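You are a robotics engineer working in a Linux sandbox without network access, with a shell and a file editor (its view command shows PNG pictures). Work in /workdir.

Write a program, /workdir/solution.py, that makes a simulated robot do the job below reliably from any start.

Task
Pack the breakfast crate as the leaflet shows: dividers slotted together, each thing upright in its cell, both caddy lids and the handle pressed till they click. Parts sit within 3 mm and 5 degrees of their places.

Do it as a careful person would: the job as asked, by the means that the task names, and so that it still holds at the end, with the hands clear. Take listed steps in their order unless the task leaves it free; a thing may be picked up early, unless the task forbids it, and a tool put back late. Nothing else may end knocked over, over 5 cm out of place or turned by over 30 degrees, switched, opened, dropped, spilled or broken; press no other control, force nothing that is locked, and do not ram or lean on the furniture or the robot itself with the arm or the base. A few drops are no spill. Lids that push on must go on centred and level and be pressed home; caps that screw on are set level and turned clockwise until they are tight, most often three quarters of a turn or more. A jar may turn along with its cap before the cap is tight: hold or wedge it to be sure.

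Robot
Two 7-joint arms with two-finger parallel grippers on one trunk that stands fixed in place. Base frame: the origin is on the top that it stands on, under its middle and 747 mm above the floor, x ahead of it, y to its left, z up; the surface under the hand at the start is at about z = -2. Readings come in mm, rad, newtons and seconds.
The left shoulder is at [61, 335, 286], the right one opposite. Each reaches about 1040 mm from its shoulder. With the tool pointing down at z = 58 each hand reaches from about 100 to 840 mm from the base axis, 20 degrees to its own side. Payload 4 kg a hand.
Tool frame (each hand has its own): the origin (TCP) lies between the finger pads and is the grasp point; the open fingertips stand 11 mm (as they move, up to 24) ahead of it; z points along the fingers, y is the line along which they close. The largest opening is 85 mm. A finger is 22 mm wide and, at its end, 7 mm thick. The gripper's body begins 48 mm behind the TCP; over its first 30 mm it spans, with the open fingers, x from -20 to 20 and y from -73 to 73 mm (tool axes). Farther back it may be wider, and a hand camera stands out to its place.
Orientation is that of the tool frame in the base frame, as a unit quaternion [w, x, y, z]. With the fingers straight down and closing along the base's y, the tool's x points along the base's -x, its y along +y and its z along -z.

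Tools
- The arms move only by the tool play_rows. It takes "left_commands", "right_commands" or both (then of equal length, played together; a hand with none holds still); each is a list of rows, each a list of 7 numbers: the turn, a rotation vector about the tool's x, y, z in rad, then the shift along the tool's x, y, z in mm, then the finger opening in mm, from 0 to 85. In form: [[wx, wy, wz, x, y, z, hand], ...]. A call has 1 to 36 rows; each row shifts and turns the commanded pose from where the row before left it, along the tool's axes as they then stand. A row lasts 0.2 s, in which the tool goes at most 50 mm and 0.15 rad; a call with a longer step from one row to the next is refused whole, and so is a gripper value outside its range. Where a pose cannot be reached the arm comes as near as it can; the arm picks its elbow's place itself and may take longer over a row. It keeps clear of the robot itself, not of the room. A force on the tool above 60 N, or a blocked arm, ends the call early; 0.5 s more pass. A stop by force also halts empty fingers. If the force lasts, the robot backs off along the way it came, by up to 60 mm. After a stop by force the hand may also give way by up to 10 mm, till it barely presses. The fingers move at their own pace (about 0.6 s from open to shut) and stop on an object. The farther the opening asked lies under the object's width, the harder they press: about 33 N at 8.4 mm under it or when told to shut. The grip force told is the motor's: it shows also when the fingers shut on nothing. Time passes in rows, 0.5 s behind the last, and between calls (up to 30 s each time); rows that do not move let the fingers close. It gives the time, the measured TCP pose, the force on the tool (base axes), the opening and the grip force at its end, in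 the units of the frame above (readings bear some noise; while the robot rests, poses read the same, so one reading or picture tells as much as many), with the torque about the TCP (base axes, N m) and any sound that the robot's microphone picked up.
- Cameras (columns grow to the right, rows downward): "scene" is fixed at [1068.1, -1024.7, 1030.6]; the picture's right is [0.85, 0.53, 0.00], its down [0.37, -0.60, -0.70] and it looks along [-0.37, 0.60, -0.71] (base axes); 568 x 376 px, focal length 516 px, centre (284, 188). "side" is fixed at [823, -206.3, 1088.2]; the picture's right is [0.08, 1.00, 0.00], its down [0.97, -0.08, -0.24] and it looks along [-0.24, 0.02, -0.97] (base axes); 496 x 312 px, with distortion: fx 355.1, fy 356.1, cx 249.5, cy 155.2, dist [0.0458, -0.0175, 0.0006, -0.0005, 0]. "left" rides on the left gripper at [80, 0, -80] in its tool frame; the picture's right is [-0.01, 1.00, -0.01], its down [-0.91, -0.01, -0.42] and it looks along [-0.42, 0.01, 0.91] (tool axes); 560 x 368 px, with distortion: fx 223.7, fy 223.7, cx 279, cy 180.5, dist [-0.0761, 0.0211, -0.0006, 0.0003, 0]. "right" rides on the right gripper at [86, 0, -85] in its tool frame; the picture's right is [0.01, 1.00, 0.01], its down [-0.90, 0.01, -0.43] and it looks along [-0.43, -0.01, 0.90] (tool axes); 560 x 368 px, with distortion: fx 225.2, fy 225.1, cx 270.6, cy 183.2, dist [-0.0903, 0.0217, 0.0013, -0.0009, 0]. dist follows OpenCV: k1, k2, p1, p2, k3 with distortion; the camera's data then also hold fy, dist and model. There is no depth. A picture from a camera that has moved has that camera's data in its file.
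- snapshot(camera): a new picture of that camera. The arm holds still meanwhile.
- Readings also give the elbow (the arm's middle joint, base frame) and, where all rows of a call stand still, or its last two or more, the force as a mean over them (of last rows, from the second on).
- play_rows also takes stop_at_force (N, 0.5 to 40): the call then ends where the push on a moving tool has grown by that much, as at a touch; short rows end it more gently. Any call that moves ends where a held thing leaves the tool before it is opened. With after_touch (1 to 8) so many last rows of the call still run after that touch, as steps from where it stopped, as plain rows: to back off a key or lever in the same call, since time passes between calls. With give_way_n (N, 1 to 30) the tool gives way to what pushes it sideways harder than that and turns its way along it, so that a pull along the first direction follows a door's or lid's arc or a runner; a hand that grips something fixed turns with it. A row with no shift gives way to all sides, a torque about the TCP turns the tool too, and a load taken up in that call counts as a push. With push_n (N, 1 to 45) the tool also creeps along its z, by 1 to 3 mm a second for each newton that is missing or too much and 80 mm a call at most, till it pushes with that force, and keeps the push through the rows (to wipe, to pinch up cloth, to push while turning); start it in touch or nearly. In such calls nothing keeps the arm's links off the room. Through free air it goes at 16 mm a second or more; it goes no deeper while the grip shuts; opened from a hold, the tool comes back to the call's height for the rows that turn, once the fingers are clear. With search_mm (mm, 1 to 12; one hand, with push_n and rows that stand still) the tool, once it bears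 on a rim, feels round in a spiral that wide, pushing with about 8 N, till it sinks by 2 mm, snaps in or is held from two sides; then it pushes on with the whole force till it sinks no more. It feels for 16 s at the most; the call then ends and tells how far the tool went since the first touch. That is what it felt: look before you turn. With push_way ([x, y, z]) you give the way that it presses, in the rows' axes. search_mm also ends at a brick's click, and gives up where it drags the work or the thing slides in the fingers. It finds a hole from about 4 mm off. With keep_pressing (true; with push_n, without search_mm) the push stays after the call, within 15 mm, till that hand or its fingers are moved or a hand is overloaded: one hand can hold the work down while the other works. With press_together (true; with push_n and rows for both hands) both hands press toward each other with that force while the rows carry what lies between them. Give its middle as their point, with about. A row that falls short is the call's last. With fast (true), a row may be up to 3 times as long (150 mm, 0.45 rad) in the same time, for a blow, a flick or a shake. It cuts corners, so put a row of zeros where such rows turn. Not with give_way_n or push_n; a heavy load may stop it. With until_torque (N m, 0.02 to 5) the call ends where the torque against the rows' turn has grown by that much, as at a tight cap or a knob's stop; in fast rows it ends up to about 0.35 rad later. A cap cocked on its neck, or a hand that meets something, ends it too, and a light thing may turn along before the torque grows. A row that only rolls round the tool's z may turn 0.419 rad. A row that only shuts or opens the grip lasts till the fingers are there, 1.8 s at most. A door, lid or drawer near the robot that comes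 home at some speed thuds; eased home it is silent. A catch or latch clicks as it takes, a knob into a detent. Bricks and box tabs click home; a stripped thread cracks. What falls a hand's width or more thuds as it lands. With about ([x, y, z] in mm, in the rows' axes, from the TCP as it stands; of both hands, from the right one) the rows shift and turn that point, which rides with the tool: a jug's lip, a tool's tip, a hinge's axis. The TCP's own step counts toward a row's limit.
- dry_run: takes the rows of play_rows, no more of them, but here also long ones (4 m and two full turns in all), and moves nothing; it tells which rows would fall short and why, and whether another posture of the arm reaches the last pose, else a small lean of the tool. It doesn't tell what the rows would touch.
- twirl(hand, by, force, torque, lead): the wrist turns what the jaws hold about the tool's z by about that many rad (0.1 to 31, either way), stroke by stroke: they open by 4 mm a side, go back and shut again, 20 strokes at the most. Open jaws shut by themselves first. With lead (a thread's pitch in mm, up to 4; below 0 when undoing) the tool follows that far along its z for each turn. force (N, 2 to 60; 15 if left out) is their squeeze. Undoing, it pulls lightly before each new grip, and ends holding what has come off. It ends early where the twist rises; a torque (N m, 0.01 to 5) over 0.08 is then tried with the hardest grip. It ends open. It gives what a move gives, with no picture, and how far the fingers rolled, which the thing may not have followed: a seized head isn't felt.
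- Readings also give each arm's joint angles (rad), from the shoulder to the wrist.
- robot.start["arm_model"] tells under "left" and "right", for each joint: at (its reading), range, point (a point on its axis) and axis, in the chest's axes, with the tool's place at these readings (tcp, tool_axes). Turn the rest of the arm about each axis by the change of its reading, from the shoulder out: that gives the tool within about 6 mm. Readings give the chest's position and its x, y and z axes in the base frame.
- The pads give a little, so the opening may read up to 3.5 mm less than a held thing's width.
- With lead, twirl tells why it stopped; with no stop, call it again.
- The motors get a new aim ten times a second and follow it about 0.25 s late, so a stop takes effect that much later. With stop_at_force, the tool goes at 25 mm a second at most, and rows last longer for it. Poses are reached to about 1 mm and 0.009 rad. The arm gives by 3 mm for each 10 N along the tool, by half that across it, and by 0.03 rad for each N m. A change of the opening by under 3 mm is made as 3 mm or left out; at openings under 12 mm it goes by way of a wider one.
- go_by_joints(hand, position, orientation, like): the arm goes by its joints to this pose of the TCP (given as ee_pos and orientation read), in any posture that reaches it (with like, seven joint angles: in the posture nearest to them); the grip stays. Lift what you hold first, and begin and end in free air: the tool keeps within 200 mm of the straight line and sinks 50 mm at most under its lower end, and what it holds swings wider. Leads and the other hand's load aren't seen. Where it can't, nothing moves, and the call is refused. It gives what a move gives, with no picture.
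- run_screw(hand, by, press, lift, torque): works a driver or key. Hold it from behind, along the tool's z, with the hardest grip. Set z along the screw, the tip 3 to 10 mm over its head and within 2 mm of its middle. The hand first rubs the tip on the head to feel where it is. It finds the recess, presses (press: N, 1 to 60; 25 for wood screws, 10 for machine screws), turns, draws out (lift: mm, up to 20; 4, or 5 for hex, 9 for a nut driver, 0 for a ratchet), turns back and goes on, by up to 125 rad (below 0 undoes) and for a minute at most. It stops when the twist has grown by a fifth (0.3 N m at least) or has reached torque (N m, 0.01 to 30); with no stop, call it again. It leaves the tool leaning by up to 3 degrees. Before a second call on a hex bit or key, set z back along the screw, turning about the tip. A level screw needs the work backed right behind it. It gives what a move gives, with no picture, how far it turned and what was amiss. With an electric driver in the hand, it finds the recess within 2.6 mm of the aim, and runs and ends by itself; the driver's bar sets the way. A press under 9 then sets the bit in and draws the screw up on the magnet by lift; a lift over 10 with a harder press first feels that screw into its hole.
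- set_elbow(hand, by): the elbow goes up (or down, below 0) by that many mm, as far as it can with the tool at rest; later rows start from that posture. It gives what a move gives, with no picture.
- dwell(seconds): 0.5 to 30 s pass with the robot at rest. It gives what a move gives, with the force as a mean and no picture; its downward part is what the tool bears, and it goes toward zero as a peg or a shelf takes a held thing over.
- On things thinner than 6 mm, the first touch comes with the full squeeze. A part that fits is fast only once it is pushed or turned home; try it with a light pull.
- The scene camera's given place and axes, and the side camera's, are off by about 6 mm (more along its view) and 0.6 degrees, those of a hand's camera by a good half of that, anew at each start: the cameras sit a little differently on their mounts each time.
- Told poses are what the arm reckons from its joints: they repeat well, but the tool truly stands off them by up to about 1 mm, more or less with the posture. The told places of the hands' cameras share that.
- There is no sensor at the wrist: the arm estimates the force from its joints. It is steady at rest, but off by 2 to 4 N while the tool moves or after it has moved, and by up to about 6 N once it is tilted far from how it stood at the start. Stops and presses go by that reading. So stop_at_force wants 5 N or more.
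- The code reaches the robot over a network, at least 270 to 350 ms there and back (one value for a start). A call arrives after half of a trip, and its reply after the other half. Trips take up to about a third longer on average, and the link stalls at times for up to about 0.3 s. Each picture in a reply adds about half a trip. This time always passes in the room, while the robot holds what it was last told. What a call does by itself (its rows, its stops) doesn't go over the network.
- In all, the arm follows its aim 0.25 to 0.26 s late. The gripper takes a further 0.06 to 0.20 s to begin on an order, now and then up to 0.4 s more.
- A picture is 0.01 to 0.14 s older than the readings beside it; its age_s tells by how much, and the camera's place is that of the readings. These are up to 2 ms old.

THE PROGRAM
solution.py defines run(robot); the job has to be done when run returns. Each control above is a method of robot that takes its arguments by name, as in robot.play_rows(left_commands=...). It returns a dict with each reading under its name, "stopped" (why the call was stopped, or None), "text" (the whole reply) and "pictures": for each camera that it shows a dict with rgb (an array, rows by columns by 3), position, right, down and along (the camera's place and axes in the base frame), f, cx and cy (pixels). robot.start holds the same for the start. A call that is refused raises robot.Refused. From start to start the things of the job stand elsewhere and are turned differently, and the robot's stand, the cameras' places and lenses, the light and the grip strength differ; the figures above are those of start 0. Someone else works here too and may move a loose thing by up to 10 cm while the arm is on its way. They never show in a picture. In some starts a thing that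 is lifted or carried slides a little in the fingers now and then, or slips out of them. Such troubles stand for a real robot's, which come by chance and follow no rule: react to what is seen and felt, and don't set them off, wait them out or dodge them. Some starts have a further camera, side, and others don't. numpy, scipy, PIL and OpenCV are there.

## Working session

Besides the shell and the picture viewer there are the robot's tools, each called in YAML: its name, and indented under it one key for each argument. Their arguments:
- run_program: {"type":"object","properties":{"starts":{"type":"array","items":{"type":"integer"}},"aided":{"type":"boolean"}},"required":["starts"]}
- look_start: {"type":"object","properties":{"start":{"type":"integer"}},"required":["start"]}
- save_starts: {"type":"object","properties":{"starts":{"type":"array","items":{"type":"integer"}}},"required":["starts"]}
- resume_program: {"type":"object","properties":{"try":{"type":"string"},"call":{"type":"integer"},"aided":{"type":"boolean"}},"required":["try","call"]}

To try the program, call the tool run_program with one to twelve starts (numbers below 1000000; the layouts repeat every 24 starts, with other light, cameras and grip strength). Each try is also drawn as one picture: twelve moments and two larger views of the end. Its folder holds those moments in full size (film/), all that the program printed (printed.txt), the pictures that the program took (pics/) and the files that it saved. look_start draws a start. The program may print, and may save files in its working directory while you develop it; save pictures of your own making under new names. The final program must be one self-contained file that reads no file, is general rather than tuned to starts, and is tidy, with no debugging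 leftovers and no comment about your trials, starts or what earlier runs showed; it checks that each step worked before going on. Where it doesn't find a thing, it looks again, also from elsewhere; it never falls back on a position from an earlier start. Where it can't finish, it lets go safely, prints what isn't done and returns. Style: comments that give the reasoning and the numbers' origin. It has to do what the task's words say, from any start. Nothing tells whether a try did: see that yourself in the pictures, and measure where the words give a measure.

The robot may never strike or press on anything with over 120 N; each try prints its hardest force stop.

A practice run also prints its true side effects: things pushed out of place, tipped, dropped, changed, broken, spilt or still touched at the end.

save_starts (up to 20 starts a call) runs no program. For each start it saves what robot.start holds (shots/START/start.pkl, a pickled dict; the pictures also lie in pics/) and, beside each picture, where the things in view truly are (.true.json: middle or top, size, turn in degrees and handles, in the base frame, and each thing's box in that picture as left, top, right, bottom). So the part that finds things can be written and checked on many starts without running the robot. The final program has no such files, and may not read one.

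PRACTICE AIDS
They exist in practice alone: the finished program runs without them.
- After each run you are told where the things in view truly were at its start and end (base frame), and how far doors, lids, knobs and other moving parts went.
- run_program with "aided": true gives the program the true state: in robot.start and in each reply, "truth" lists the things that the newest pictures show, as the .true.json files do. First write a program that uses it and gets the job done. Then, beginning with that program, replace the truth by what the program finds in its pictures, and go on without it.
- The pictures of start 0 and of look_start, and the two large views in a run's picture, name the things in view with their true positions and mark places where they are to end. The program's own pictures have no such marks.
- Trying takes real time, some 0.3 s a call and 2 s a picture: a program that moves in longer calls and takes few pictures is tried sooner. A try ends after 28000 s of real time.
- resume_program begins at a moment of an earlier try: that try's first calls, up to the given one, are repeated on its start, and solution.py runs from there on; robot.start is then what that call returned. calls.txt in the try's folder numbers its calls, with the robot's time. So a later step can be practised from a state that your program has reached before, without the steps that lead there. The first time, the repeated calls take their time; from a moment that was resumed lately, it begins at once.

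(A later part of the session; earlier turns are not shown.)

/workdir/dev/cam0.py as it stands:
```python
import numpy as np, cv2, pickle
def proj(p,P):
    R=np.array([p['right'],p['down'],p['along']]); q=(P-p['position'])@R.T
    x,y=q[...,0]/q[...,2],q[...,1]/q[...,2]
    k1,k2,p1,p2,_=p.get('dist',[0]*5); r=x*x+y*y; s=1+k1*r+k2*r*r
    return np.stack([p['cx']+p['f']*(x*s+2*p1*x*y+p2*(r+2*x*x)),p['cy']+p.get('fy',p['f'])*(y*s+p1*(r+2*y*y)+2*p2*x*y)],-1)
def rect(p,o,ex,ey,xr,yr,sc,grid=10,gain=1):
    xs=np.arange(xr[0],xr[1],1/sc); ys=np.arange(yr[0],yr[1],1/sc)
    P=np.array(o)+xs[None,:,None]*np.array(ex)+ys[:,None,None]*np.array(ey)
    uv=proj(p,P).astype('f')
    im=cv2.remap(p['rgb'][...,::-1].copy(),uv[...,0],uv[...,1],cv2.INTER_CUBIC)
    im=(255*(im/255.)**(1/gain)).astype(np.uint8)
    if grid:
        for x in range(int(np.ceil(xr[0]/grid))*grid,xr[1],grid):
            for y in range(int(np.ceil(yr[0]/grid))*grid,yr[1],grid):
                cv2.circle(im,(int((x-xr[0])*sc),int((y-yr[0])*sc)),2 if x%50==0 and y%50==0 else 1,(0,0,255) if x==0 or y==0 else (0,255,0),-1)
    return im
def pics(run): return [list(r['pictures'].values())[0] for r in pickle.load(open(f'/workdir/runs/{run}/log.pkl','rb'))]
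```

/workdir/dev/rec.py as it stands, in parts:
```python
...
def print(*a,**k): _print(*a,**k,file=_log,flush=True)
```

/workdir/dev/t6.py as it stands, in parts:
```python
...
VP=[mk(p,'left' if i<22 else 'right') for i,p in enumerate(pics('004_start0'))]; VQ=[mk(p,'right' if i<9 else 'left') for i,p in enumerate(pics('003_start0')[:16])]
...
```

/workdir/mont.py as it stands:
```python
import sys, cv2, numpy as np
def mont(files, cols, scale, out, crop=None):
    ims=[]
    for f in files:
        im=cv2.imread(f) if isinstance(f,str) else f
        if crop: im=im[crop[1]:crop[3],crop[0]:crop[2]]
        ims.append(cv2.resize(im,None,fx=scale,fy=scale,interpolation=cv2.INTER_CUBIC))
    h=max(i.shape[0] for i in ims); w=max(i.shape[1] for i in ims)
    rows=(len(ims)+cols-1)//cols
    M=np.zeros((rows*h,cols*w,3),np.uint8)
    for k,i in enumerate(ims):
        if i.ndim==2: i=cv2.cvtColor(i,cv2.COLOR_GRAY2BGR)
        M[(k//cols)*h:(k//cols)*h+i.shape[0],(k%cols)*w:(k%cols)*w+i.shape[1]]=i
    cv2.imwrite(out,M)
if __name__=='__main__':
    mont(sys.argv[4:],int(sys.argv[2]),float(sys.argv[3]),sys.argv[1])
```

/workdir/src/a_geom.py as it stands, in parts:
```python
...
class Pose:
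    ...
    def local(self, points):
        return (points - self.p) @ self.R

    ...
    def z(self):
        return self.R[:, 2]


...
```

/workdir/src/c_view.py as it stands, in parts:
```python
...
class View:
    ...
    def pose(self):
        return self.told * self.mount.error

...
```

```bash
cd /workdir && cat src/e_find.py src/g_arm.py dev/L.py dev/rec.py dev/survey_run.py
```

```text
# ----------------------------------------------------------------------------------------------
# Finding things without a first guess
# ----------------------------------------------------------------------------------------------

def grid_points(frame, xs, ys, z=0.0):
    x, y = np.meshgrid(xs, ys, indexing="ij")
    return frame(np.stack([x, y, np.full(x.shape, z)], -1))


def edge_field(views, points):
    """Edges in a plane of grid points, as a mean over the views: strength times e^(2i direction).

    Edges that truly lie in the plane fall on the same cells in every view; others are smeared out.
    """
    total, count = np.zeros(points.shape[:2] + (2,), np.float32), np.zeros(points.shape[:2], np.float32)
    for view in views:
        pixels, seen = view.project(points)
        seen &= view.sample(pixels, view.open) > 0.5
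        total += seen[..., None] * orientations(tones_of(cv2.GaussianBlur(view.sample(pixels), (0, 0), 0.7)))
        count += seen
    return total / (count[..., None] + 0.3)


def peaks(score, spacing, most, least=0.0):
    """Indices of the highest local maxima."""
    top = (score == ndimage.maximum_filter(score, spacing)) & (score > least)
    return np.argwhere(top)[np.argsort(-score[top])[:most]]


def turned_field(field, angle):
    """The field in axes turned by `angle` about the grid's middle: above 0 for edges across the new x."""
    side = len(field)
    matrix = cv2.getRotationMatrix2D(((side - 1) / 2,) * 2, -angle / DEG, 1)
    return cv2.warpAffine(field @ np.float32([np.cos(2 * angle), np.sin(2 * angle)]), matrix, (side, side))


def find_crate(views):
    """The crate, by the rectangle of its rim, anywhere in the arms' reach. None if it isn't seen."""
    pitch, rim = 3, 44
    cells = pitch * np.arange(-190, 191)
    middle = Pose(p=(480, 0, 0))
    field = edge_field(views, grid_points(middle, cells, cells, rim))
    half_x, half_y = round(92 / pitch), round(122 / pitch)
    angles = np.arange(-90, 90, 3) * DEG
    scores = []
    for angle in angles:
        across = turned_field(field, angle)
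        long, short = cv2.blur(across, (2 * half_y, 5)), cv2.blur(-across, (5, 2 * half_x))
        sides = [np.roll(long, k * half_x, 0) for k in (-1, 1)] + [np.roll(short, k * half_y, 1) for k in (-1, 1)]
        scores.append(np.prod(np.maximum(sides, 0.02), 0))
    best, which = np.max(scores, 0), np.argmax(scores, 0)
    tried = []
    for i, j in peaks(best, 7, 5):
        R = rot(angles[which[i, j]] * UP)
        crate = Body("crate", CRATE, Pose(R, middle.p + R @ vec(cells[i], cells[j], rim - 38)), 1.0)
        fit(crate, views, reaches=(8, 6, 4), free="xyzY")
        tried.append((support(crate, views, within=4)[0], crate))
    score, crate = max(tried, key=lambda pair: pair[0], default=(0, None))
    return crate if score > 0.45 else None


def sharpen_crate(crate, views):
    """The crate's true size and height. Its two rim edges are easily mixed up, so several guesses are tried."""
    tries = []
    for scale, rise in itertools.product((0.96, 0.987, 1.013, 1.04), (-7, 0, 7)):
        guess = Body("crate", CRATE, crate.pose.shifted(rise * UP), scale)
        fit(shift_search(guess, views, (8, 8, 0), 2), views, reaches=(3, 2), free="xyzYs")
        tries.append(guess)
    return max(tries, key=lambda body: support(body, views, within=1.5)[0])


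# ----------------------------------------------------------------------------------------------
# Moving an arm
# ----------------------------------------------------------------------------------------------

FLIP = np.diag([1.0, -1, -1])


def tool_axes(way, yaw):
    """A tool that points down with its x (the camera's side) at this heading, then leans onto `way`."""
    return turn_onto(-UP, way) @ rot(yaw * UP) @ FLIP


def posture(hand, pose):
    """The arm with its elbow up: elbow, wrist, bend of the wrist and roll of the last joint."""
    wrist = pose((0, 0, -WRIST_TO_TCP))
    span = wrist - SHOULDER[hand]
    side = unit(cross(UP, span))
    cosine = (UPPER_ARM ** 2 + span @ span - FOREARM ** 2) / (2 * UPPER_ARM * norm(span))
    elbow = SHOULDER[hand] + UPPER_ARM * rot(-side * np.arccos(np.clip(cosine, -1, 1))) @ unit(span)
    forearm = unit(wrist - elbow)
    hinge = unit(cross(forearm, pose.z))
    if hinge @ side < -0.5:
        hinge = -hinge
    return elbow, wrist, angle_between(forearm, pose.z), np.arctan2(hinge @ pose.x, -hinge @ pose.y)


def strain(hand, pose):
    """How near a pose takes the arm to an end of its range: 0 is at ease, 1 is at the end."""
    _, wrist, bend, roll = posture(hand, pose)
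    span = wrist - SHOULDER[hand]
    return max(0, (norm(span) - 650) / 80, (330 - norm(span)) / 75, (160 - norm(span[:2])) / 100,
               (bend - 1.7) / 0.33, (abs(roll) - 2.2) / 0.8, (0.45 - bend) / 0.5)


def wound_yaw(hand, pose):
    """The tool's yaw, counted so that going from one value to another never passes the wrist's stop."""
    yaw = heading(turn_onto(pose.z, -UP) @ pose.x)
    _, wrist, _, roll = posture(hand, pose)
    near = heading(wrist - SHOULDER[hand]) + roll
    return near + wrap(yaw - near)


def glide(hand, start, end, pace, swing=0.14):
    """Poses from start (left out) to end on a straight line, at most `pace` mm and `swing` rad apart."""
    distance, angle = start.gap(end)
    if angle < 0.6:
        count = int(max(distance / pace, angle / swing)) + 1
        return [start.toward(end, (k + 1) / count) for k in range(count)]
    first, last = wound_yaw(hand, start), wound_yaw(hand, end)
    leans = [rotvec(turn_onto(-UP, pose.z)) for pose in (start, end)]
    count = int(max(distance / pace, angle / swing)) + 1
    while True:
        poses = [Pose(rot(leans[0] + t * (leans[1] - leans[0])) @ rot((first + t * (last - first)) * UP) @ FLIP,
                      start.p + t * (end.p - start.p)) for t in np.linspace(0, 1, count + 1)]
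        widest = max(a.gap(b)[1] for a, b in zip(poses, poses[1:]))
        if widest <= swing:
            return poses[1:]
        count = int(count * widest / swing) + 1


class Arm:
    def __init__(self, cell, hand):
        self.cell, self.hand = cell, hand
        self.aim = self.pose
        self.opening = 85.0
        self.camera = self.pose.inverse() * cell.first_views[hand].told

    @property
    def pose(self):
        return tool_pose(self.cell.readings, self.hand)

    def rows(self, poses, start=None):
        rows = []
        for a, b in zip([start or self.aim] + poses, poses):
            rows.append([*map(float, rotvec(a.R.T @ b.R)), *map(float, a.local(b.p)), float(self.opening)])
        return rows

    def route(self, corners, pace=48, swing=0.14):
        poses = [self.aim]
        for corner in corners:
            poses += glide(self.hand, poses[-1], corner, pace, swing)
        return poses[1:]

    def can(self, corners):
        rows = self.rows(self.route(corners, 400, 0.7))
        try:
            text = self.cell.robot.dry_run(**{self.hand + "_commands": rows})["text"]
        except self.cell.robot.Refused:
            return False
        if "in reach" not in text: print(text)  #DBG
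        return "every row is in reach" in text

    def go(self, corners, pace=48, **options):
        poses = self.route(corners, pace)
        for first in range(0, len(poses), 36):
            part = poses[first:first + 36]
            reply = self.cell.call("play_rows", **{self.hand + "_commands": self.rows(part)}, **options)
            self.aim = part[-1]
            if reply["stopped"] or self.aim.gap(self.pose)[0] > 4:
                self.aim = self.pose
                break
        return reply

    def viewpoint(self, eye, target, yaw):
        """The tool's pose that puts its camera at `eye`, aimed at `target`, the tool's x about at `yaw`."""
        along = unit(target - eye)
        right = unit(cross(along, level(yaw)))
        return Pose(np.array([right, cross(along, right), along]).T, eye) * self.camera.inverse()


class Cell:
    def __init__(self, robot):
        self.robot, self.readings = robot, robot.start
        self.mounts = {name: Mount() for name in robot.start["pictures"]}
        self.first_views = {name: View(picture, self.mounts[name], robot_solids(self.readings))
                            for name, picture in robot.start["pictures"].items()}
        self.arms = {hand: Arm(self, hand) for hand in HANDS}

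    def call(self, name, **arguments):
        self.readings = getattr(self.robot, name)(**arguments)
        return self.readings

    def snapshot(self, camera):
        picture = self.robot.snapshot(camera=camera)["pictures"][camera]
        return View(picture, self.mounts[camera], robot_solids(self.readings))
import glob,sys,pickle,json,time,os
sys.path[:0]=['/workdir','/workdir/dev']
for f in sorted(glob.glob('/workdir/src/*.py')): exec(compile(open(f).read(),f,'exec'))
from mont import mont
from tr import truth
np.set_printoptions(precision=2,suppress=True,linewidth=170)
def rectv(v,o,ex,ey,xr,yr,sc,grid=10,gain=1):
    xs=np.arange(xr[0],xr[1],1/sc); ys=np.arange(yr[0],yr[1],1/sc)
    P=np.array(o)+xs[None,:,None]*np.array(ex)+ys[:,None,None]*np.array(ey)
    uv=v.project(P)[0].astype('f')
    im=cv2.remap(v.rgb[...,::-1].copy(),uv[...,0],uv[...,1],cv2.INTER_CUBIC)
    im=(255*(im/255.)**(1/gain)).astype(np.uint8)
    if grid:
        for x in range(int(np.ceil(xr[0]/grid))*grid,xr[1],grid):
            for y in range(int(np.ceil(yr[0]/grid))*grid,yr[1],grid):
                cv2.circle(im,(int((x-xr[0])*sc),int((y-yr[0])*sc)),2 if x%(5*grid)==0 and y%(5*grid)==0 else 1,(0,0,255) if x==0 or y==0 else (0,255,0),-1)
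    return im
def overlay(v,bodies,sc=2,gain=1.3,others=None,names=False):
    im=cv2.resize((255*(v.rgb[...,::-1]/255.)**(1/gain)).astype(np.uint8),None,fx=sc,fy=sc,interpolation=cv2.INTER_CUBIC)
    for b in bodies:
        e=Edges(b,v,others(b) if others else None,1.5)
        if not e.count: continue
        for p,o,s in zip(e.pixels,e.offset,e.strength):
            cv2.circle(im,tuple((((p+.5)*sc-.5)*8).astype(int)),7,(0,255,0) if s>.5 and abs(o)<1.2 else (0,0,255),-1,cv2.LINE_AA,3)
        if names: cv2.putText(im,b.name,tuple((e.pixels.mean(0)*sc).astype(int)),0,.45,(0,255,255),1,cv2.LINE_AA)
    return im
def records(run):
    f=open(glob.glob(f'/workdir/runs/{run}/rec.pkl')[-1],'rb'); out=[]
    while True:
        try: out.append(pickle.load(f))
        except Exception: return out
def load(run):
    R=records(run); rd=R[0][2]; M={c:Mount() for c in rd['pictures']}
    first=[View(p,M[c],robot_solids(rd)) for c,p in rd['pictures'].items()]
    for v,c in zip(first,rd['pictures']): v.name=c
    V=[]
    for i,(n,kw,o) in enumerate(R[1:]):
        if n=='snapshot':
            c=kw['camera']; V.append(View(o['pictures'][c],M[c],robot_solids(rd))); V[-1].name=c; V[-1].rd=rd; V[-1].call=i+1
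        elif 'clock' in o: rd=o
    return first,V,M
def prep(run,cache=True):
    first,V,M=load(run); cf=f'/workdir/runs/{run}/cal.pkl'
    if cache and os.path.exists(cf):
        c,E=pickle.load(open(cf,'rb'))
        for h in E: M[h].error=Pose(*E[h])
        return Body('crate',CRATE,Pose(c[0],c[1]),c[2]),[v for v in V if v.name in HANDS][:18],V,M
    crate=find_crate(first); H=[v for v in V if v.name in HANDS][:18]
    FV=[finger_view([v for v in H if v.name==h],tool_pose(u.rd,h).inverse()*u.told) for h in HANDS for u in [[v for v in H if v.name==h][0]]]
    crate=sharpen_crate(crate,H)
    calibrate(crate,H,FV)
    pickle.dump(((crate.pose.R,crate.pose.p,crate.scale),{h:(M[h].error.R,M[h].error.p) for h in M}),open(cf,'wb'))
    return crate,H,V,M
def surveys(): return sorted([os.path.basename(os.path.dirname(p)) for p in glob.glob('/workdir/runs/00[5-9]*/rec.pkl') if '005_start12' not in p],key=lambda r:int(r.split('start')[1])%24)
import pickle as _pk, time as _tm
class Rec:
    """dev wrapper: records every call"""
    def __init__(s,r):
        s._r=r; s.start=r.start; s.Refused=r.Refused; s._f=open('rec.pkl','wb'); s.n=0; s.t0=_tm.time(); s.inside=0
        _pk.dump(('start',{},r.start),s._f)
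    def __getattr__(s,name):
        def f(**kw):
            t=_tm.time()
            try: out=getattr(s._r,name)(**kw)
            finally: s.inside+=_tm.time()-t
            s.n+=1
            _pk.dump((name,kw,out),s._f); s._f.flush()
            return out
        return f
_log=open('log.txt','w'); _print=print
def print(*a,**k): _print(*a,**k,file=_log,flush=True)
def run(robot):
    robot=Rec(robot)
    cell=Cell(robot)
    crate=find_crate(list(cell.first_views.values()))
    F=crate.pose; y0=heading(F.x)
    def park(h):
        a=cell.arms[h]; p=SHOULDER[h]*(1,1,0)+(300,np.sign(SHOULDER[h][1])*170,380)
        a.go([Pose(tool_axes(-UP,heading(p-SHOULDER[h])),p)])
    S={'left':[((150,0,280),(20,0),0),((-20,30,280),(-20,30),0),((0,230,280),(0,50),90),((30,520,330),(30,330),90),((130,400,340),(50,380),0),((110,250,300),(40,250),0),((30,150,310),(30,350),-90),((0,-60,280),(0,40),-90)],
       'right':[((0,-520,320),(0,-370),-90),((0,-250,280),(0,-70),-90),((170,0,280),(40,0),0),((200,-250,320),(110,-250),0),((200,-470,320),(110,-450),0),((-40,-420,320),(-170,-420),0),((-40,-200,320),(-170,-220),0),((-20,-10,300),(-110,0),0),((0,60,280),(0,-40),90),((0,-200,320),(0,-380),90)]}
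    park('right')
    for h in S:
        a=cell.arms[h]
        for eye,t,yaw in S[h]:
            C=[]
            for dx,dy,dw in itertools.product(range(-160,161,40),range(-160,161,40),range(-60,61,20)):
                p=a.viewpoint(F(eye)+(dx,dy,0),F(t+(0,)),y0+(yaw+dw)*DEG)
                if F.local(p.p)[0]<-200: continue
                C.append((np.hypot(dx,dy)/50+abs(dw)/30+20*max(0,strain(h,p)-.45),p))
            pose=min(C,key=lambda c:c[0])[1]
            if a.can([pose]):
                a.go([pose]); cell.snapshot(h)
                print(h,eye,round(strain(h,pose),2),np.round(posture(h,pose)[2:],2),cell.readings[h+'_joint angles'],np.round(pose.gap(a.pose),3))
            else: print(h,eye,'no',strain(h,pose))
        park(h)
    for c in ('scene','side'): cell.snapshot(c)
    a=cell.arms['right']; q=cell.readings['right_orientation']; j=cell.readings['right_joint angles']; t=cell.readings['clock']
    r=cell.call('go_by_joints',hand='right',position=list(a.pose.p),orientation=q,like=[-.5,j[1],0,j[3],0,j[5],0]); print(j,r['right_joint angles'],r['clock']-t,r['text'][-300:])
```

View /workdir/start0/pics/000_scene.png

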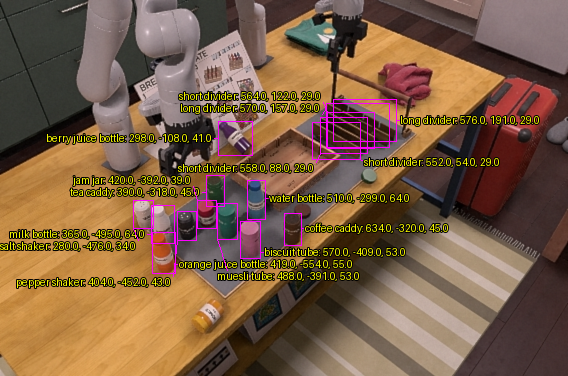

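```bash
cd /workdir && ls v runs/005_start0 runs/005_start0/pics runs/004_start0/pics runs/003_start0/pics && cat dev/t6.py tr.py mont.py && cat shots/0/pics/*scene.true.json | head -c 3000
```

```text
runs/003_start0/pics:
000_left.json
000_left.png
000_right.json
000_right.png
000_scene.json
000_scene.png
000_side.json
000_side.png
008_right.json
008_right.png
010_right.json
010_right.png
013_right.json
013_right.png
015_right.json
015_right.png
018_right.json
018_right.png
020_right.json
020_right.png
023_right.json
023_right.png
025_right.json
025_right.png
029_right.json
029_right.png
033_left.json
033_left.png
036_left.json
036_left.png
038_left.json
038_left.png
040_left.json
040_left.png
043_left.json
043_left.png
045_left.json
045_left.png
048_left.json
048_left.png
050_scene.json
050_scene.png
051_side.json
051_side.png

runs/004_start0/pics:
000_left.json
000_left.png
000_right.json
000_right.png
000_scene.json
000_scene.png
000_side.json
000_side.png
036_left.json
036_left.png
039_left.json
039_left.png
042_left.json
042_left.png
044_left.json
044_left.png
047_left.json
047_left.png
049_left.json
049_left.png
052_left.json
052_left.png
054_left.json
054_left.png
057_left.json
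057_left.png
059_left.json
059_left.png
062_left.json
062_left.png
064_left.json
064_left.png
067_left.json
067_left.png
069_left.json
069_left.png
072_left.json
072_left.png
074_left.json
074_left.png
077_left.json
077_left.png
081_left.json
081_left.png
084_left.json
084_left.png
088_left.json
088_left.png
091_left.json
091_left.png
095_left.json
095_left.png
102_right.json
102_right.png
104_right.json
104_right.png
106_right.json
106_right.png
109_right.json
109_right.png

runs/005_start0:
cal.pkl
calls.txt
film
film.png
pics
printed.txt
rec.pkl
solution.py

runs/005_start0/pics:
000_left.json
000_left.png
000_right.json
000_right.png
000_scene.json
000_scene.png
000_side.json
000_side.png
006_left.json
006_left.png
009_left.json
009_left.png
013_left.json
013_left.png
016_left.json
016_left.png
020_left.json
020_left.png
023_left.json
023_left.png
027_left.json
027_left.png
030_left.json
030_left.png
035_right.json
035_right.png
039_right.json
039_right.png
042_right.json
042_right.png
046_right.json
046_right.png
050_right.json
050_right.png
053_right.json
053_right.png
057_right.json
057_right.png
060_right.json
060_right.png
064_right.json
064_right.png
067_right.json
067_right.png
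070_scene.json
070_scene.png
071_side.json
071_side.png

v:
a.png
b.png
c.png
from L import *
from cam0 import pics
crate,H,V,M=prep('005_start0'); F=crate.pose
st=pickle.load(open('/workdir/shots/0/start.pkl','rb'))
def mk(p,h):
    rel=View(st['pictures'][h],M[h],Solids.join([])).told.inverse()*tool_pose(st,h)
    v=View(p,M[h],Solids.join([])); return View(p,M[h],hand_solids(85).placed(v.told*rel))
VP=[mk(p,'left' if i<22 else 'right') for i,p in enumerate(pics('004_start0'))]; VQ=[mk(p,'right' if i<9 else 'left') for i,p in enumerate(pics('003_start0')[:16])]
def tri(*obs):
    A=np.zeros((3,3));b=np.zeros(3)
    for v,px in obs:
        d=v.rays([px])[0]; Q=np.eye(3)-np.outer(d,d); A+=Q; b+=Q@v.pose.p
    return F.local(np.linalg.solve(A,b))
if __name__=='__main__':
  k=1.7
  C=[tri((VQ[1],vec(*a)/k-.2),(VQ[2],(vec(*b)-(952,0))/k-.2)) for a,b in [((48,103),(1215,85)),((623,74),(1817,72)),((52,503),(1222,513))]]
  print(np.array(C),norm(C[0]-C[1]),norm(C[0]-C[2]),np.arcsin(unit(C[2]-C[0])[2])/DEG)
  k=1.15
  a=tri((VP[13],vec(163,176)/k),(VP[14],vec(964-644,88)/k)); b=tri((VP[13],vec(544,145)/k),(VP[14],vec(990-644,417)/k)); print(a,b,norm(a-b))
  c=F((a+b)/2); d=unit(F(a)-F(b))
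  ims=[rectv(VP[22],c,d,-UP,(-150,150),(-20,165),3,10,1.6),rectv(H[3],c,d,-UP,(-150,150),(-20,165),3,10,1.6),rectv(VP[13],c,d,cross(d,UP),(-150,150),(-20,20),3,10,1.6),rectv(VQ[12],vec(570,157,7)-2*F.y,F.x,-UP,(-150,150),(-50,10),3,10,1.6)]
  cv2.imwrite('../v/a.png',np.vstack([np.hstack(ims[:2]),np.hstack([np.pad(ims[2],((0,60),(0,0),(0,0))),ims[3]]),np.hstack([rectv(VQ[13],F(b)-145*UP,cross(d,UP),-UP,(-25,25),(-40,15),6,5,2),rectv(VP[17],F(b)-145*UP,cross(d,UP),-UP,(-25,25),(-40,15),6,5,2),rectv(VQ[6],F((0,-130,38)),F.x,F.y,(-25,25),(-30,25),6,5,2),rectv(VQ[5],F((0,-130,38)),F.x,F.y,(-25,25),(-30,25),6,5,2),rectv(VQ[9],F((0,130,38)),F.x,F.y,(-25,25),(-30,25),6,5,2),rectv(VQ[11],F((0,130,38)),F.x,F.y,(-25,25),(-30,25),6,5,2)])]))
import json,glob
def truth(s):
    T={}
    for c in ['side','scene','left','right']:
        try: d=json.load(open(f'/workdir/shots/{s}/pics/000_{c}.true.json'))
        except: continue
        for t in d['things']:
            T[(t['name'],tuple(t.get('centre',t.get('top'))))]=t
    return list(T.values())
if __name__=='__main__':
    import collections
    C=collections.Counter()
    for s in list(range(28))+[48,49,72,73]:
        T=truth(s)
        for t in T: C[t['name']]+=1
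        g={t['name']:t for t in T}
        print(s,len(T),g['long divider']['size'],g['long divider']['foot_top_z'],g['milk bottle']['size'],[int(t['yaw']) for t in T if 'divider' in t['name']],[(t['name'][:6],[int(x) for x in t['centre']],t['yaw'],t['tilt']) for t in T if t.get('tilt',0)>2])
    print(C)
    for t in truth(0)+truth(1):
        if not any(k in t['name'] for k in ['divider','bottle','tube','shaker']): print(t)
import sys, cv2, numpy as np
def mont(files, cols, scale, out, crop=None):
    ims=[]
    for f in files:
        im=cv2.imread(f) if isinstance(f,str) else f
        if crop: im=im[crop[1]:crop[3],crop[0]:crop[2]]
        ims.append(cv2.resize(im,None,fx=scale,fy=scale,interpolation=cv2.INTER_CUBIC))
    h=max(i.shape[0] for i in ims); w=max(i.shape[1] for i in ims)
    rows=(len(ims)+cols-1)//cols
    M=np.zeros((rows*h,cols*w,3),np.uint8)
    for k,i in enumerate(ims):
        if i.ndim==2: i=cv2.cvtColor(i,cv2.COLOR_GRAY2BGR)
        M[(k//cols)*h:(k//cols)*h+i.shape[0],(k%cols)*w:(k%cols)*w+i.shape[1]]=i
    cv2.imwrite(out,M)
if __name__=='__main__':
    mont(sys.argv[4:],int(sys.argv[2]),float(sys.argv[3]),sys.argv[1])
{"time_s": 0.0, "things": [{"name": "long divider", "centre": [570.0, 157.0, 29.0], "size": [236.0, 4.0, 44.0], "yaw": -10.0, "tilt": 0, "foot_top_z": [7.0, 51.0], "box": [326, 103, 389, 147]}, {"name": "long divider", "centre": [576.0, 191.0, 29.0], "size": [236.0, 4.0, 44.0], "yaw": -10.0, "tilt": 0, "foot_top_z": [7.0, 51.0], "box": [333, 99, 396, 141]}, {"name": "short divider", "centre": [552.0, 54.0, 29.0], "size": [176.0, 4.0, 44.0], "yaw": -10.0, "tilt": 0, "foot_top_z": [7.0, 51.0], "box": [312, 122, 360, 159]}, {"name": "short divider", "centre": [558.0, 88.0, 29.0], "size": [176.0, 4.0, 44.0], "yaw": 171.0, "tilt": 0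, "foot_top_z": [7.0, 51.0], "box": [320, 117, 367, 153]}, {"name": "short divider", "centre": [564.0, 122.0, 29.0], "size": [176.0, 4.0, 44.0], "yaw": -10.0, "tilt": 0, "foot_top_z": [7.0, 51.0], "box": [327, 112, 374, 148]}, {"name": "milk bottle", "centre": [365.0, -495.0, 64.0], "size": [43.0, 43.0, 114.0], "yaw": -130.0, "tilt": 0, "foot_top_z": [7.0, 121.0], "box": [151, 205, 174, 243]}, {"name": "orange juice bottle", "centre": [419.0, -554.0, 55.0], "size": [43.0, 43.0, 114.0], "yaw": 150.0, "tilt": 0, "foot_top_z": [-2.0, 112.0], "box": [152, 232, 175, 273]}, {"name": "berry juice bottle", "centre": [298.0, -108.0, 41.0], "size": [43.0, 43.0, 114.0], "yaw": -101.0, "tilt": 64, "foot_top_z": [-7.0, 88.0], "box": [218, 121, 252, 155]}, {"name": "water bottle", "centre": [510.0, -299.0, 64.0], "size": [43.0, 43.0, 114.0], "yaw": -157.0, "tilt": 0, "foot_top_z": [7.0, 121.0], "box": [247, 180, 265, 219]}, {"name": "tea caddy", "centre": [390.0, -318.0, 45.0], "size": [43.0, 43.0, 77.0], "yaw": 125.0, "tilt": 0, "foot_top_z": [7.0, 84.0], "box": [206, 175, 224, 206]}, {"name": "muesli tube", "centre": [488.0, -391.0, 53.0], "size": [43.0, 43.0, 92.0], "yaw": 110.0, "tilt": 0, "foot_top_z": [7.0, 98.0], "box": [217, 203, 237, 239]}, {"name": "biscuit tube", "centre": [570.0, -409.0, 53.0], "size": [43.0, 43.0, 92.0], "yaw": -65.0, "tilt": 0, "foot_top_z": [7.0, 98.0], "box": [240, 221, 260, 258]}, {"name": "coffee caddy", "centre": [634.0, -320.0, 45.0], "size": [43.0, 43.0, 77.0], "yaw": 170.0, "tilt": 0, "foot_top_z": [7.0, 84.0], "box": [284, 213, 301, 245]}, {"name": "jam jar", "centre": [420.0, -392.0, 39.0], "size": [43.0, 43.0, 65.0], "yaw": 179.0, "tilt": 0, "foot_top_z": [7.0, 72.0], "box": [197, 200, 216, 228]}, {"name": "salt shaker", "centre": [280.0, -476.0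, 34.0], "size": [41.0, 41.0, 72.0], "yaw": 83.0, "tilt": 0, "foot_top_z": [-2.0, 70.0], "box": [133, 200, 153, 228]}, {"name": "pepper shaker", "centre": [404.0, -452.0, 43.0], "size": [41.0, 41.0, 72.0], "yaw": -162.0, "tilt": 0, "foot_top_z": [7.0, 79.0], "box": [177, 211, 196, 240]}]}
```

```bash
cd /workdir && python mont.py v/a.png 3 1.0 runs/005_start0/pics/0{06,09,13,16,20,23,27,30}_left.png runs/005_start0/pics/071_side.png && python mont.py v/b.png 3 1.0 runs/005_start0/pics/0{35,39,42,46,50,53,57,60,64,67}_right.png runs/005_start0/pics/070_scene.png
```

```text
(no output)
```

View /workdir/v/a.png

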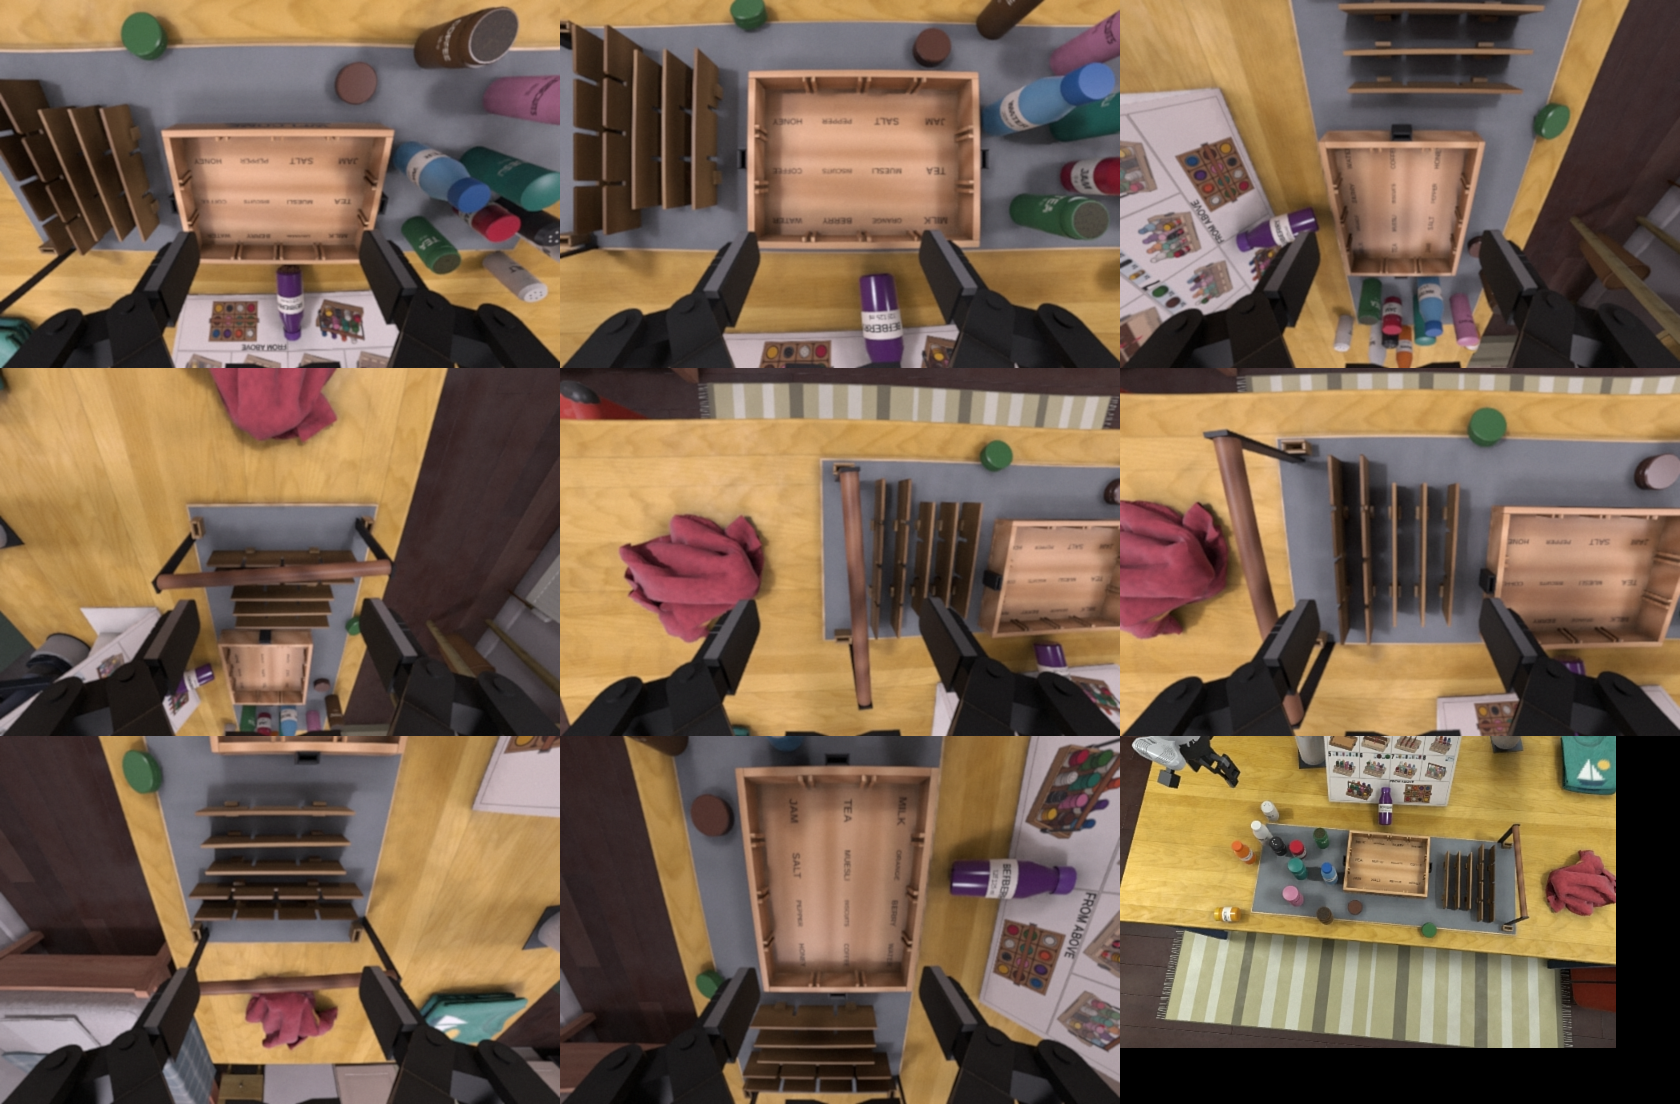

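View /workdir/v/b.png

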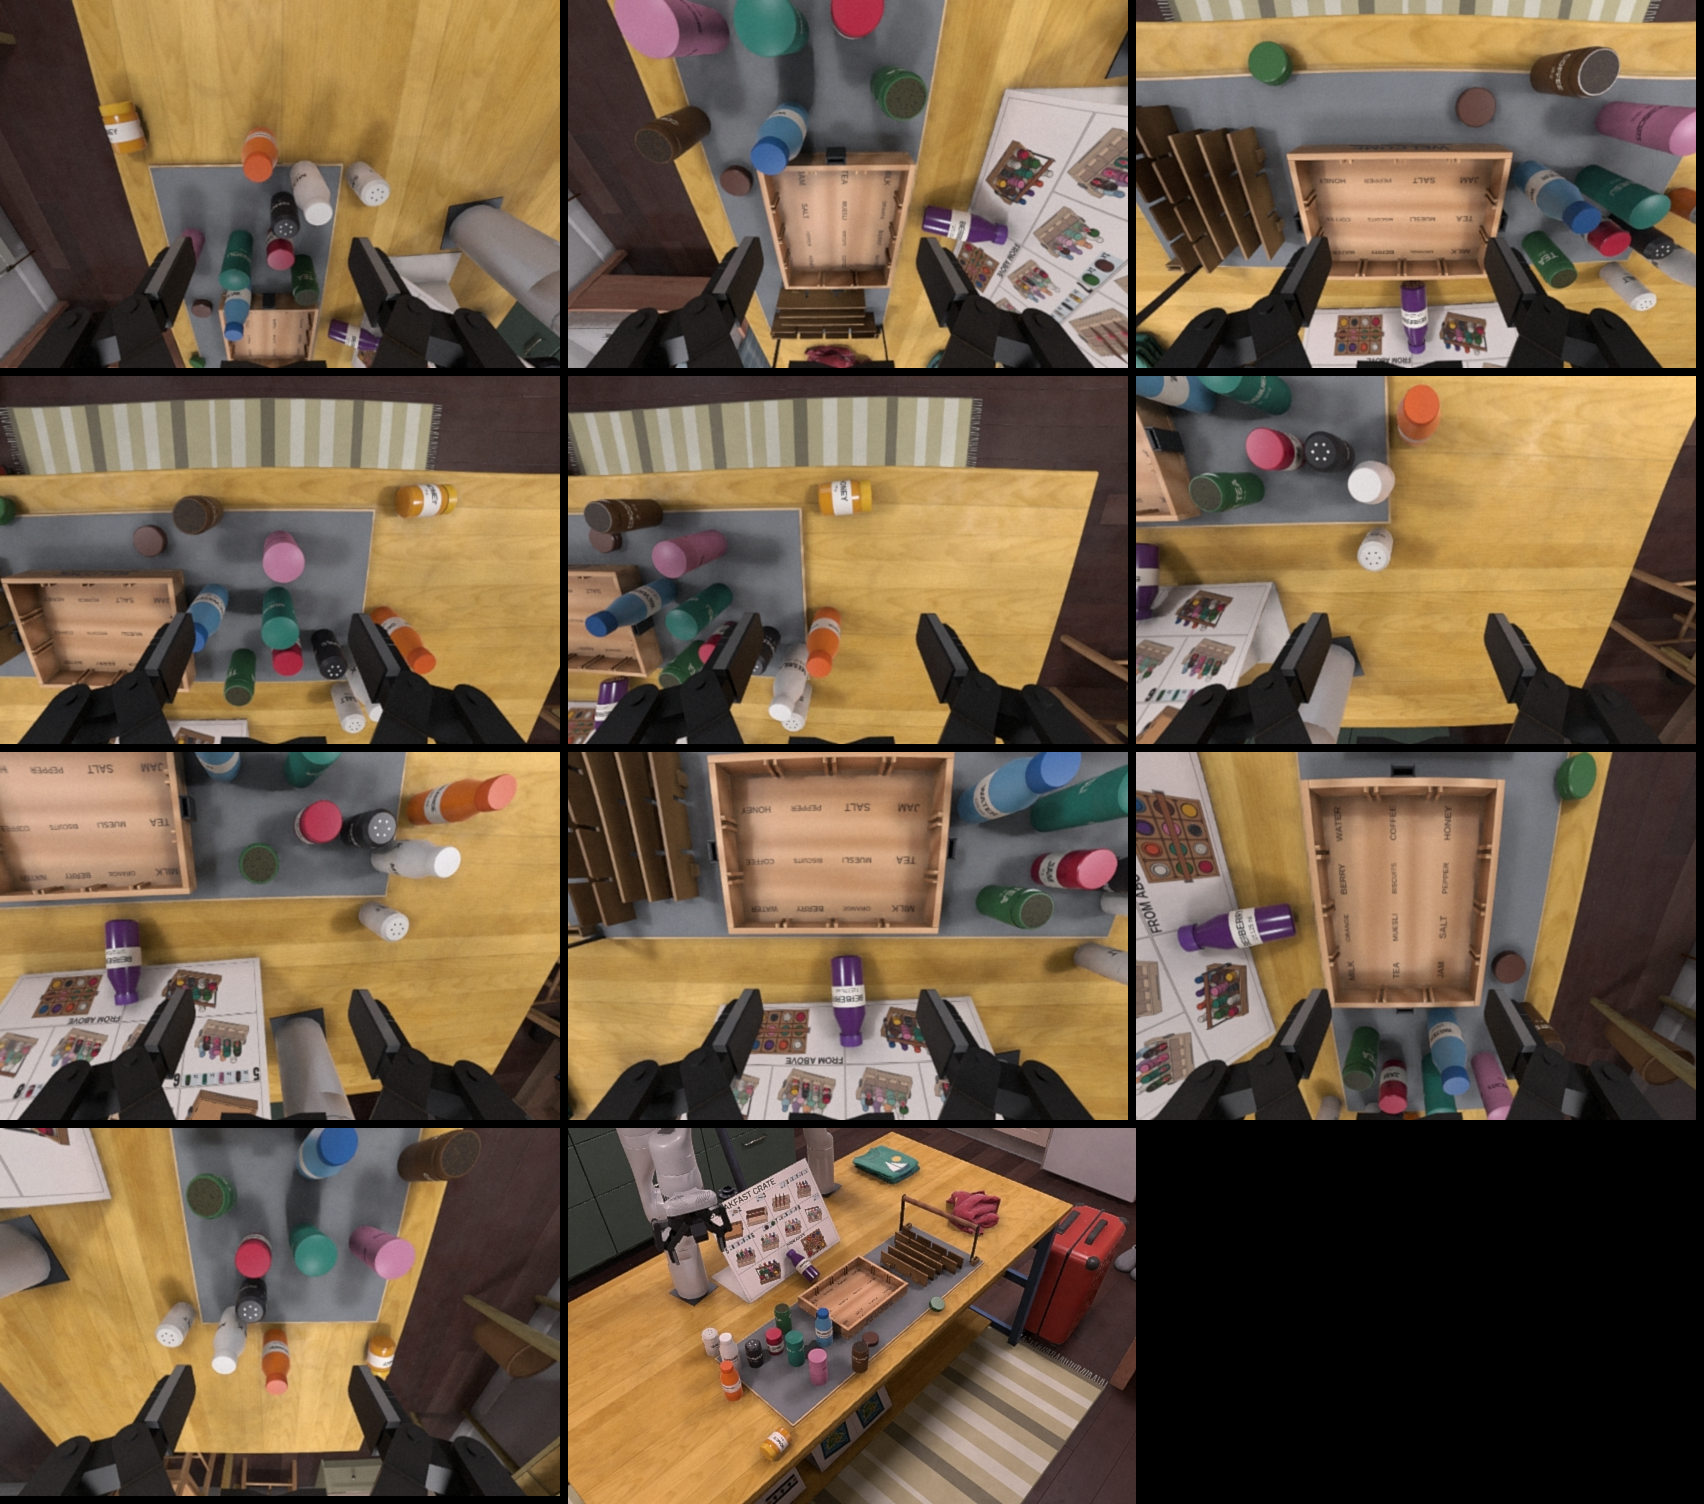

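```bash
cd /workdir/dev && cat > t7.py <<'EOF'
from t6 import *
for i,v in enumerate(VQ): print('Q',i,F.local(v.pose.p).round(),(v.pose.z@F.R).round(2))
for i,v in enumerate(VP): print('P',i,F.local(v.pose.p).round(),(v.pose.z@F.R).round(2))
EOF
python t7.py; python t6.py
```

```text
Q 0 [-26. -75. 262.] [-0.77  0.   -0.64]
Q 1 [ -86. -106.  243.] [-0.86 -0.   -0.5 ]
Q 2 [-93.  55. 241.] [-0.87 -0.   -0.5 ]
Q 3 [-48.  66. 162.] [-0.82 -0.   -0.57]
Q 4 [-38. -97. 162.] [-0.82  0.   -0.57]
Q 5 [ 86.   1. 216.] [-0.43  0.   -0.91]
Q 6 [ 41. -53. 180.] [-0.26 -0.   -0.97]
Q 7 [ -8. -24. 165.] [-0.    0.43 -0.9 ]
Q 8 [  81. -127.  206.] [ 0.41  0.08 -0.91]
Q 9 [108. 249. 232.] [-0.42 -0.01 -0.91]
Q 10 [ 39. 112. 193.] [-0.    0.42 -0.91]
Q 11 [ 47.  42. 113.] [-0.01  0.82 -0.57]
Q 12 [ 27. 152. 122.] [-0.    0.82 -0.57]
Q 13 [-62. 209. 122.] [-0.01  0.77 -0.64]
Q 14 [153. 196. 120.] [-0.01  0.77 -0.64]
Q 15 [106. 109. 143.] [ 0.42  0.08 -0.9 ]
P 0 [ 87.  22. 223.] [-0.42 -0.   -0.91]
P 1 [  8.  13. 288.] [-0.   -0.01 -1.  ]
P 2 [149.  14. 243.] [-0.57 -0.   -0.82]
P 3 [ 57.  56. 280.] [-0.19 -0.19 -0.96]
P 4 [ 19.  24. 302.] [-0.02 -0.06 -1.  ]
P 5 [ 10. 145. 273.] [ 0.01 -0.5  -0.87]
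P 6 [ 74.  12. 279.] [-0.26 -0.   -0.96]
P 7 [ 51. -28. 260.] [-0.19  0.18 -0.97]
P 8 [ 10.  15. 307.] [-0.01 -0.   -1.  ]
P 9 [  11. -140.  260.] [-0.01  0.58 -0.82]
P 10 [-63. -61. 265.] [ 0.29  0.3  -0.91]
P 11 [-50.   1. 280.] [ 0.25  0.06 -0.97]
P 12 [ 22. 200. 322.] [-0.01  0.42 -0.91]
P 13 [ 41. 351. 304.] [-0.    0.26 -0.97]
P 14 [103. 374. 310.] [-0.17 -0.   -0.98]
P 15 [ 31. 542. 293.] [ 0.01 -0.42 -0.91]
P 16 [ 18. 639. 141.] [ 0.01 -0.82 -0.57]
P 17 [-121.  498.  170.] [-0.18 -0.01 -0.98]
P 18 [-122.  497.  170.] [-0.18 -0.   -0.98]
P 19 [-122.  498.  170.] [-0.17 -0.01 -0.99]
P 20 [-123.  498.  170.] [-0.17 -0.01 -0.99]
P 21 [-123.  498.  170.] [-0.17 -0.01 -0.99]
P 22 [-31. -37. 352.] [-0.18  0.98  0.  ]
P 23 [-31. -37. 352.] [-0.18  0.98  0.  ]
P 24 [-31. -37. 352.] [-0.18  0.98  0.  ]
P 25 [-31. -37. 352.] [-0.18  0.98  0.  ]
[[-225.17  181.22   -3.89]
 [-209.99 -210.64   -5.66]
 [-367.46  177.45  236.89]] 392.15553199671973 279.6962260260702 59.41005900145018
[152.69 373.85 125.91] [-112.89  353.59  132.57] 266.4421563206597
```

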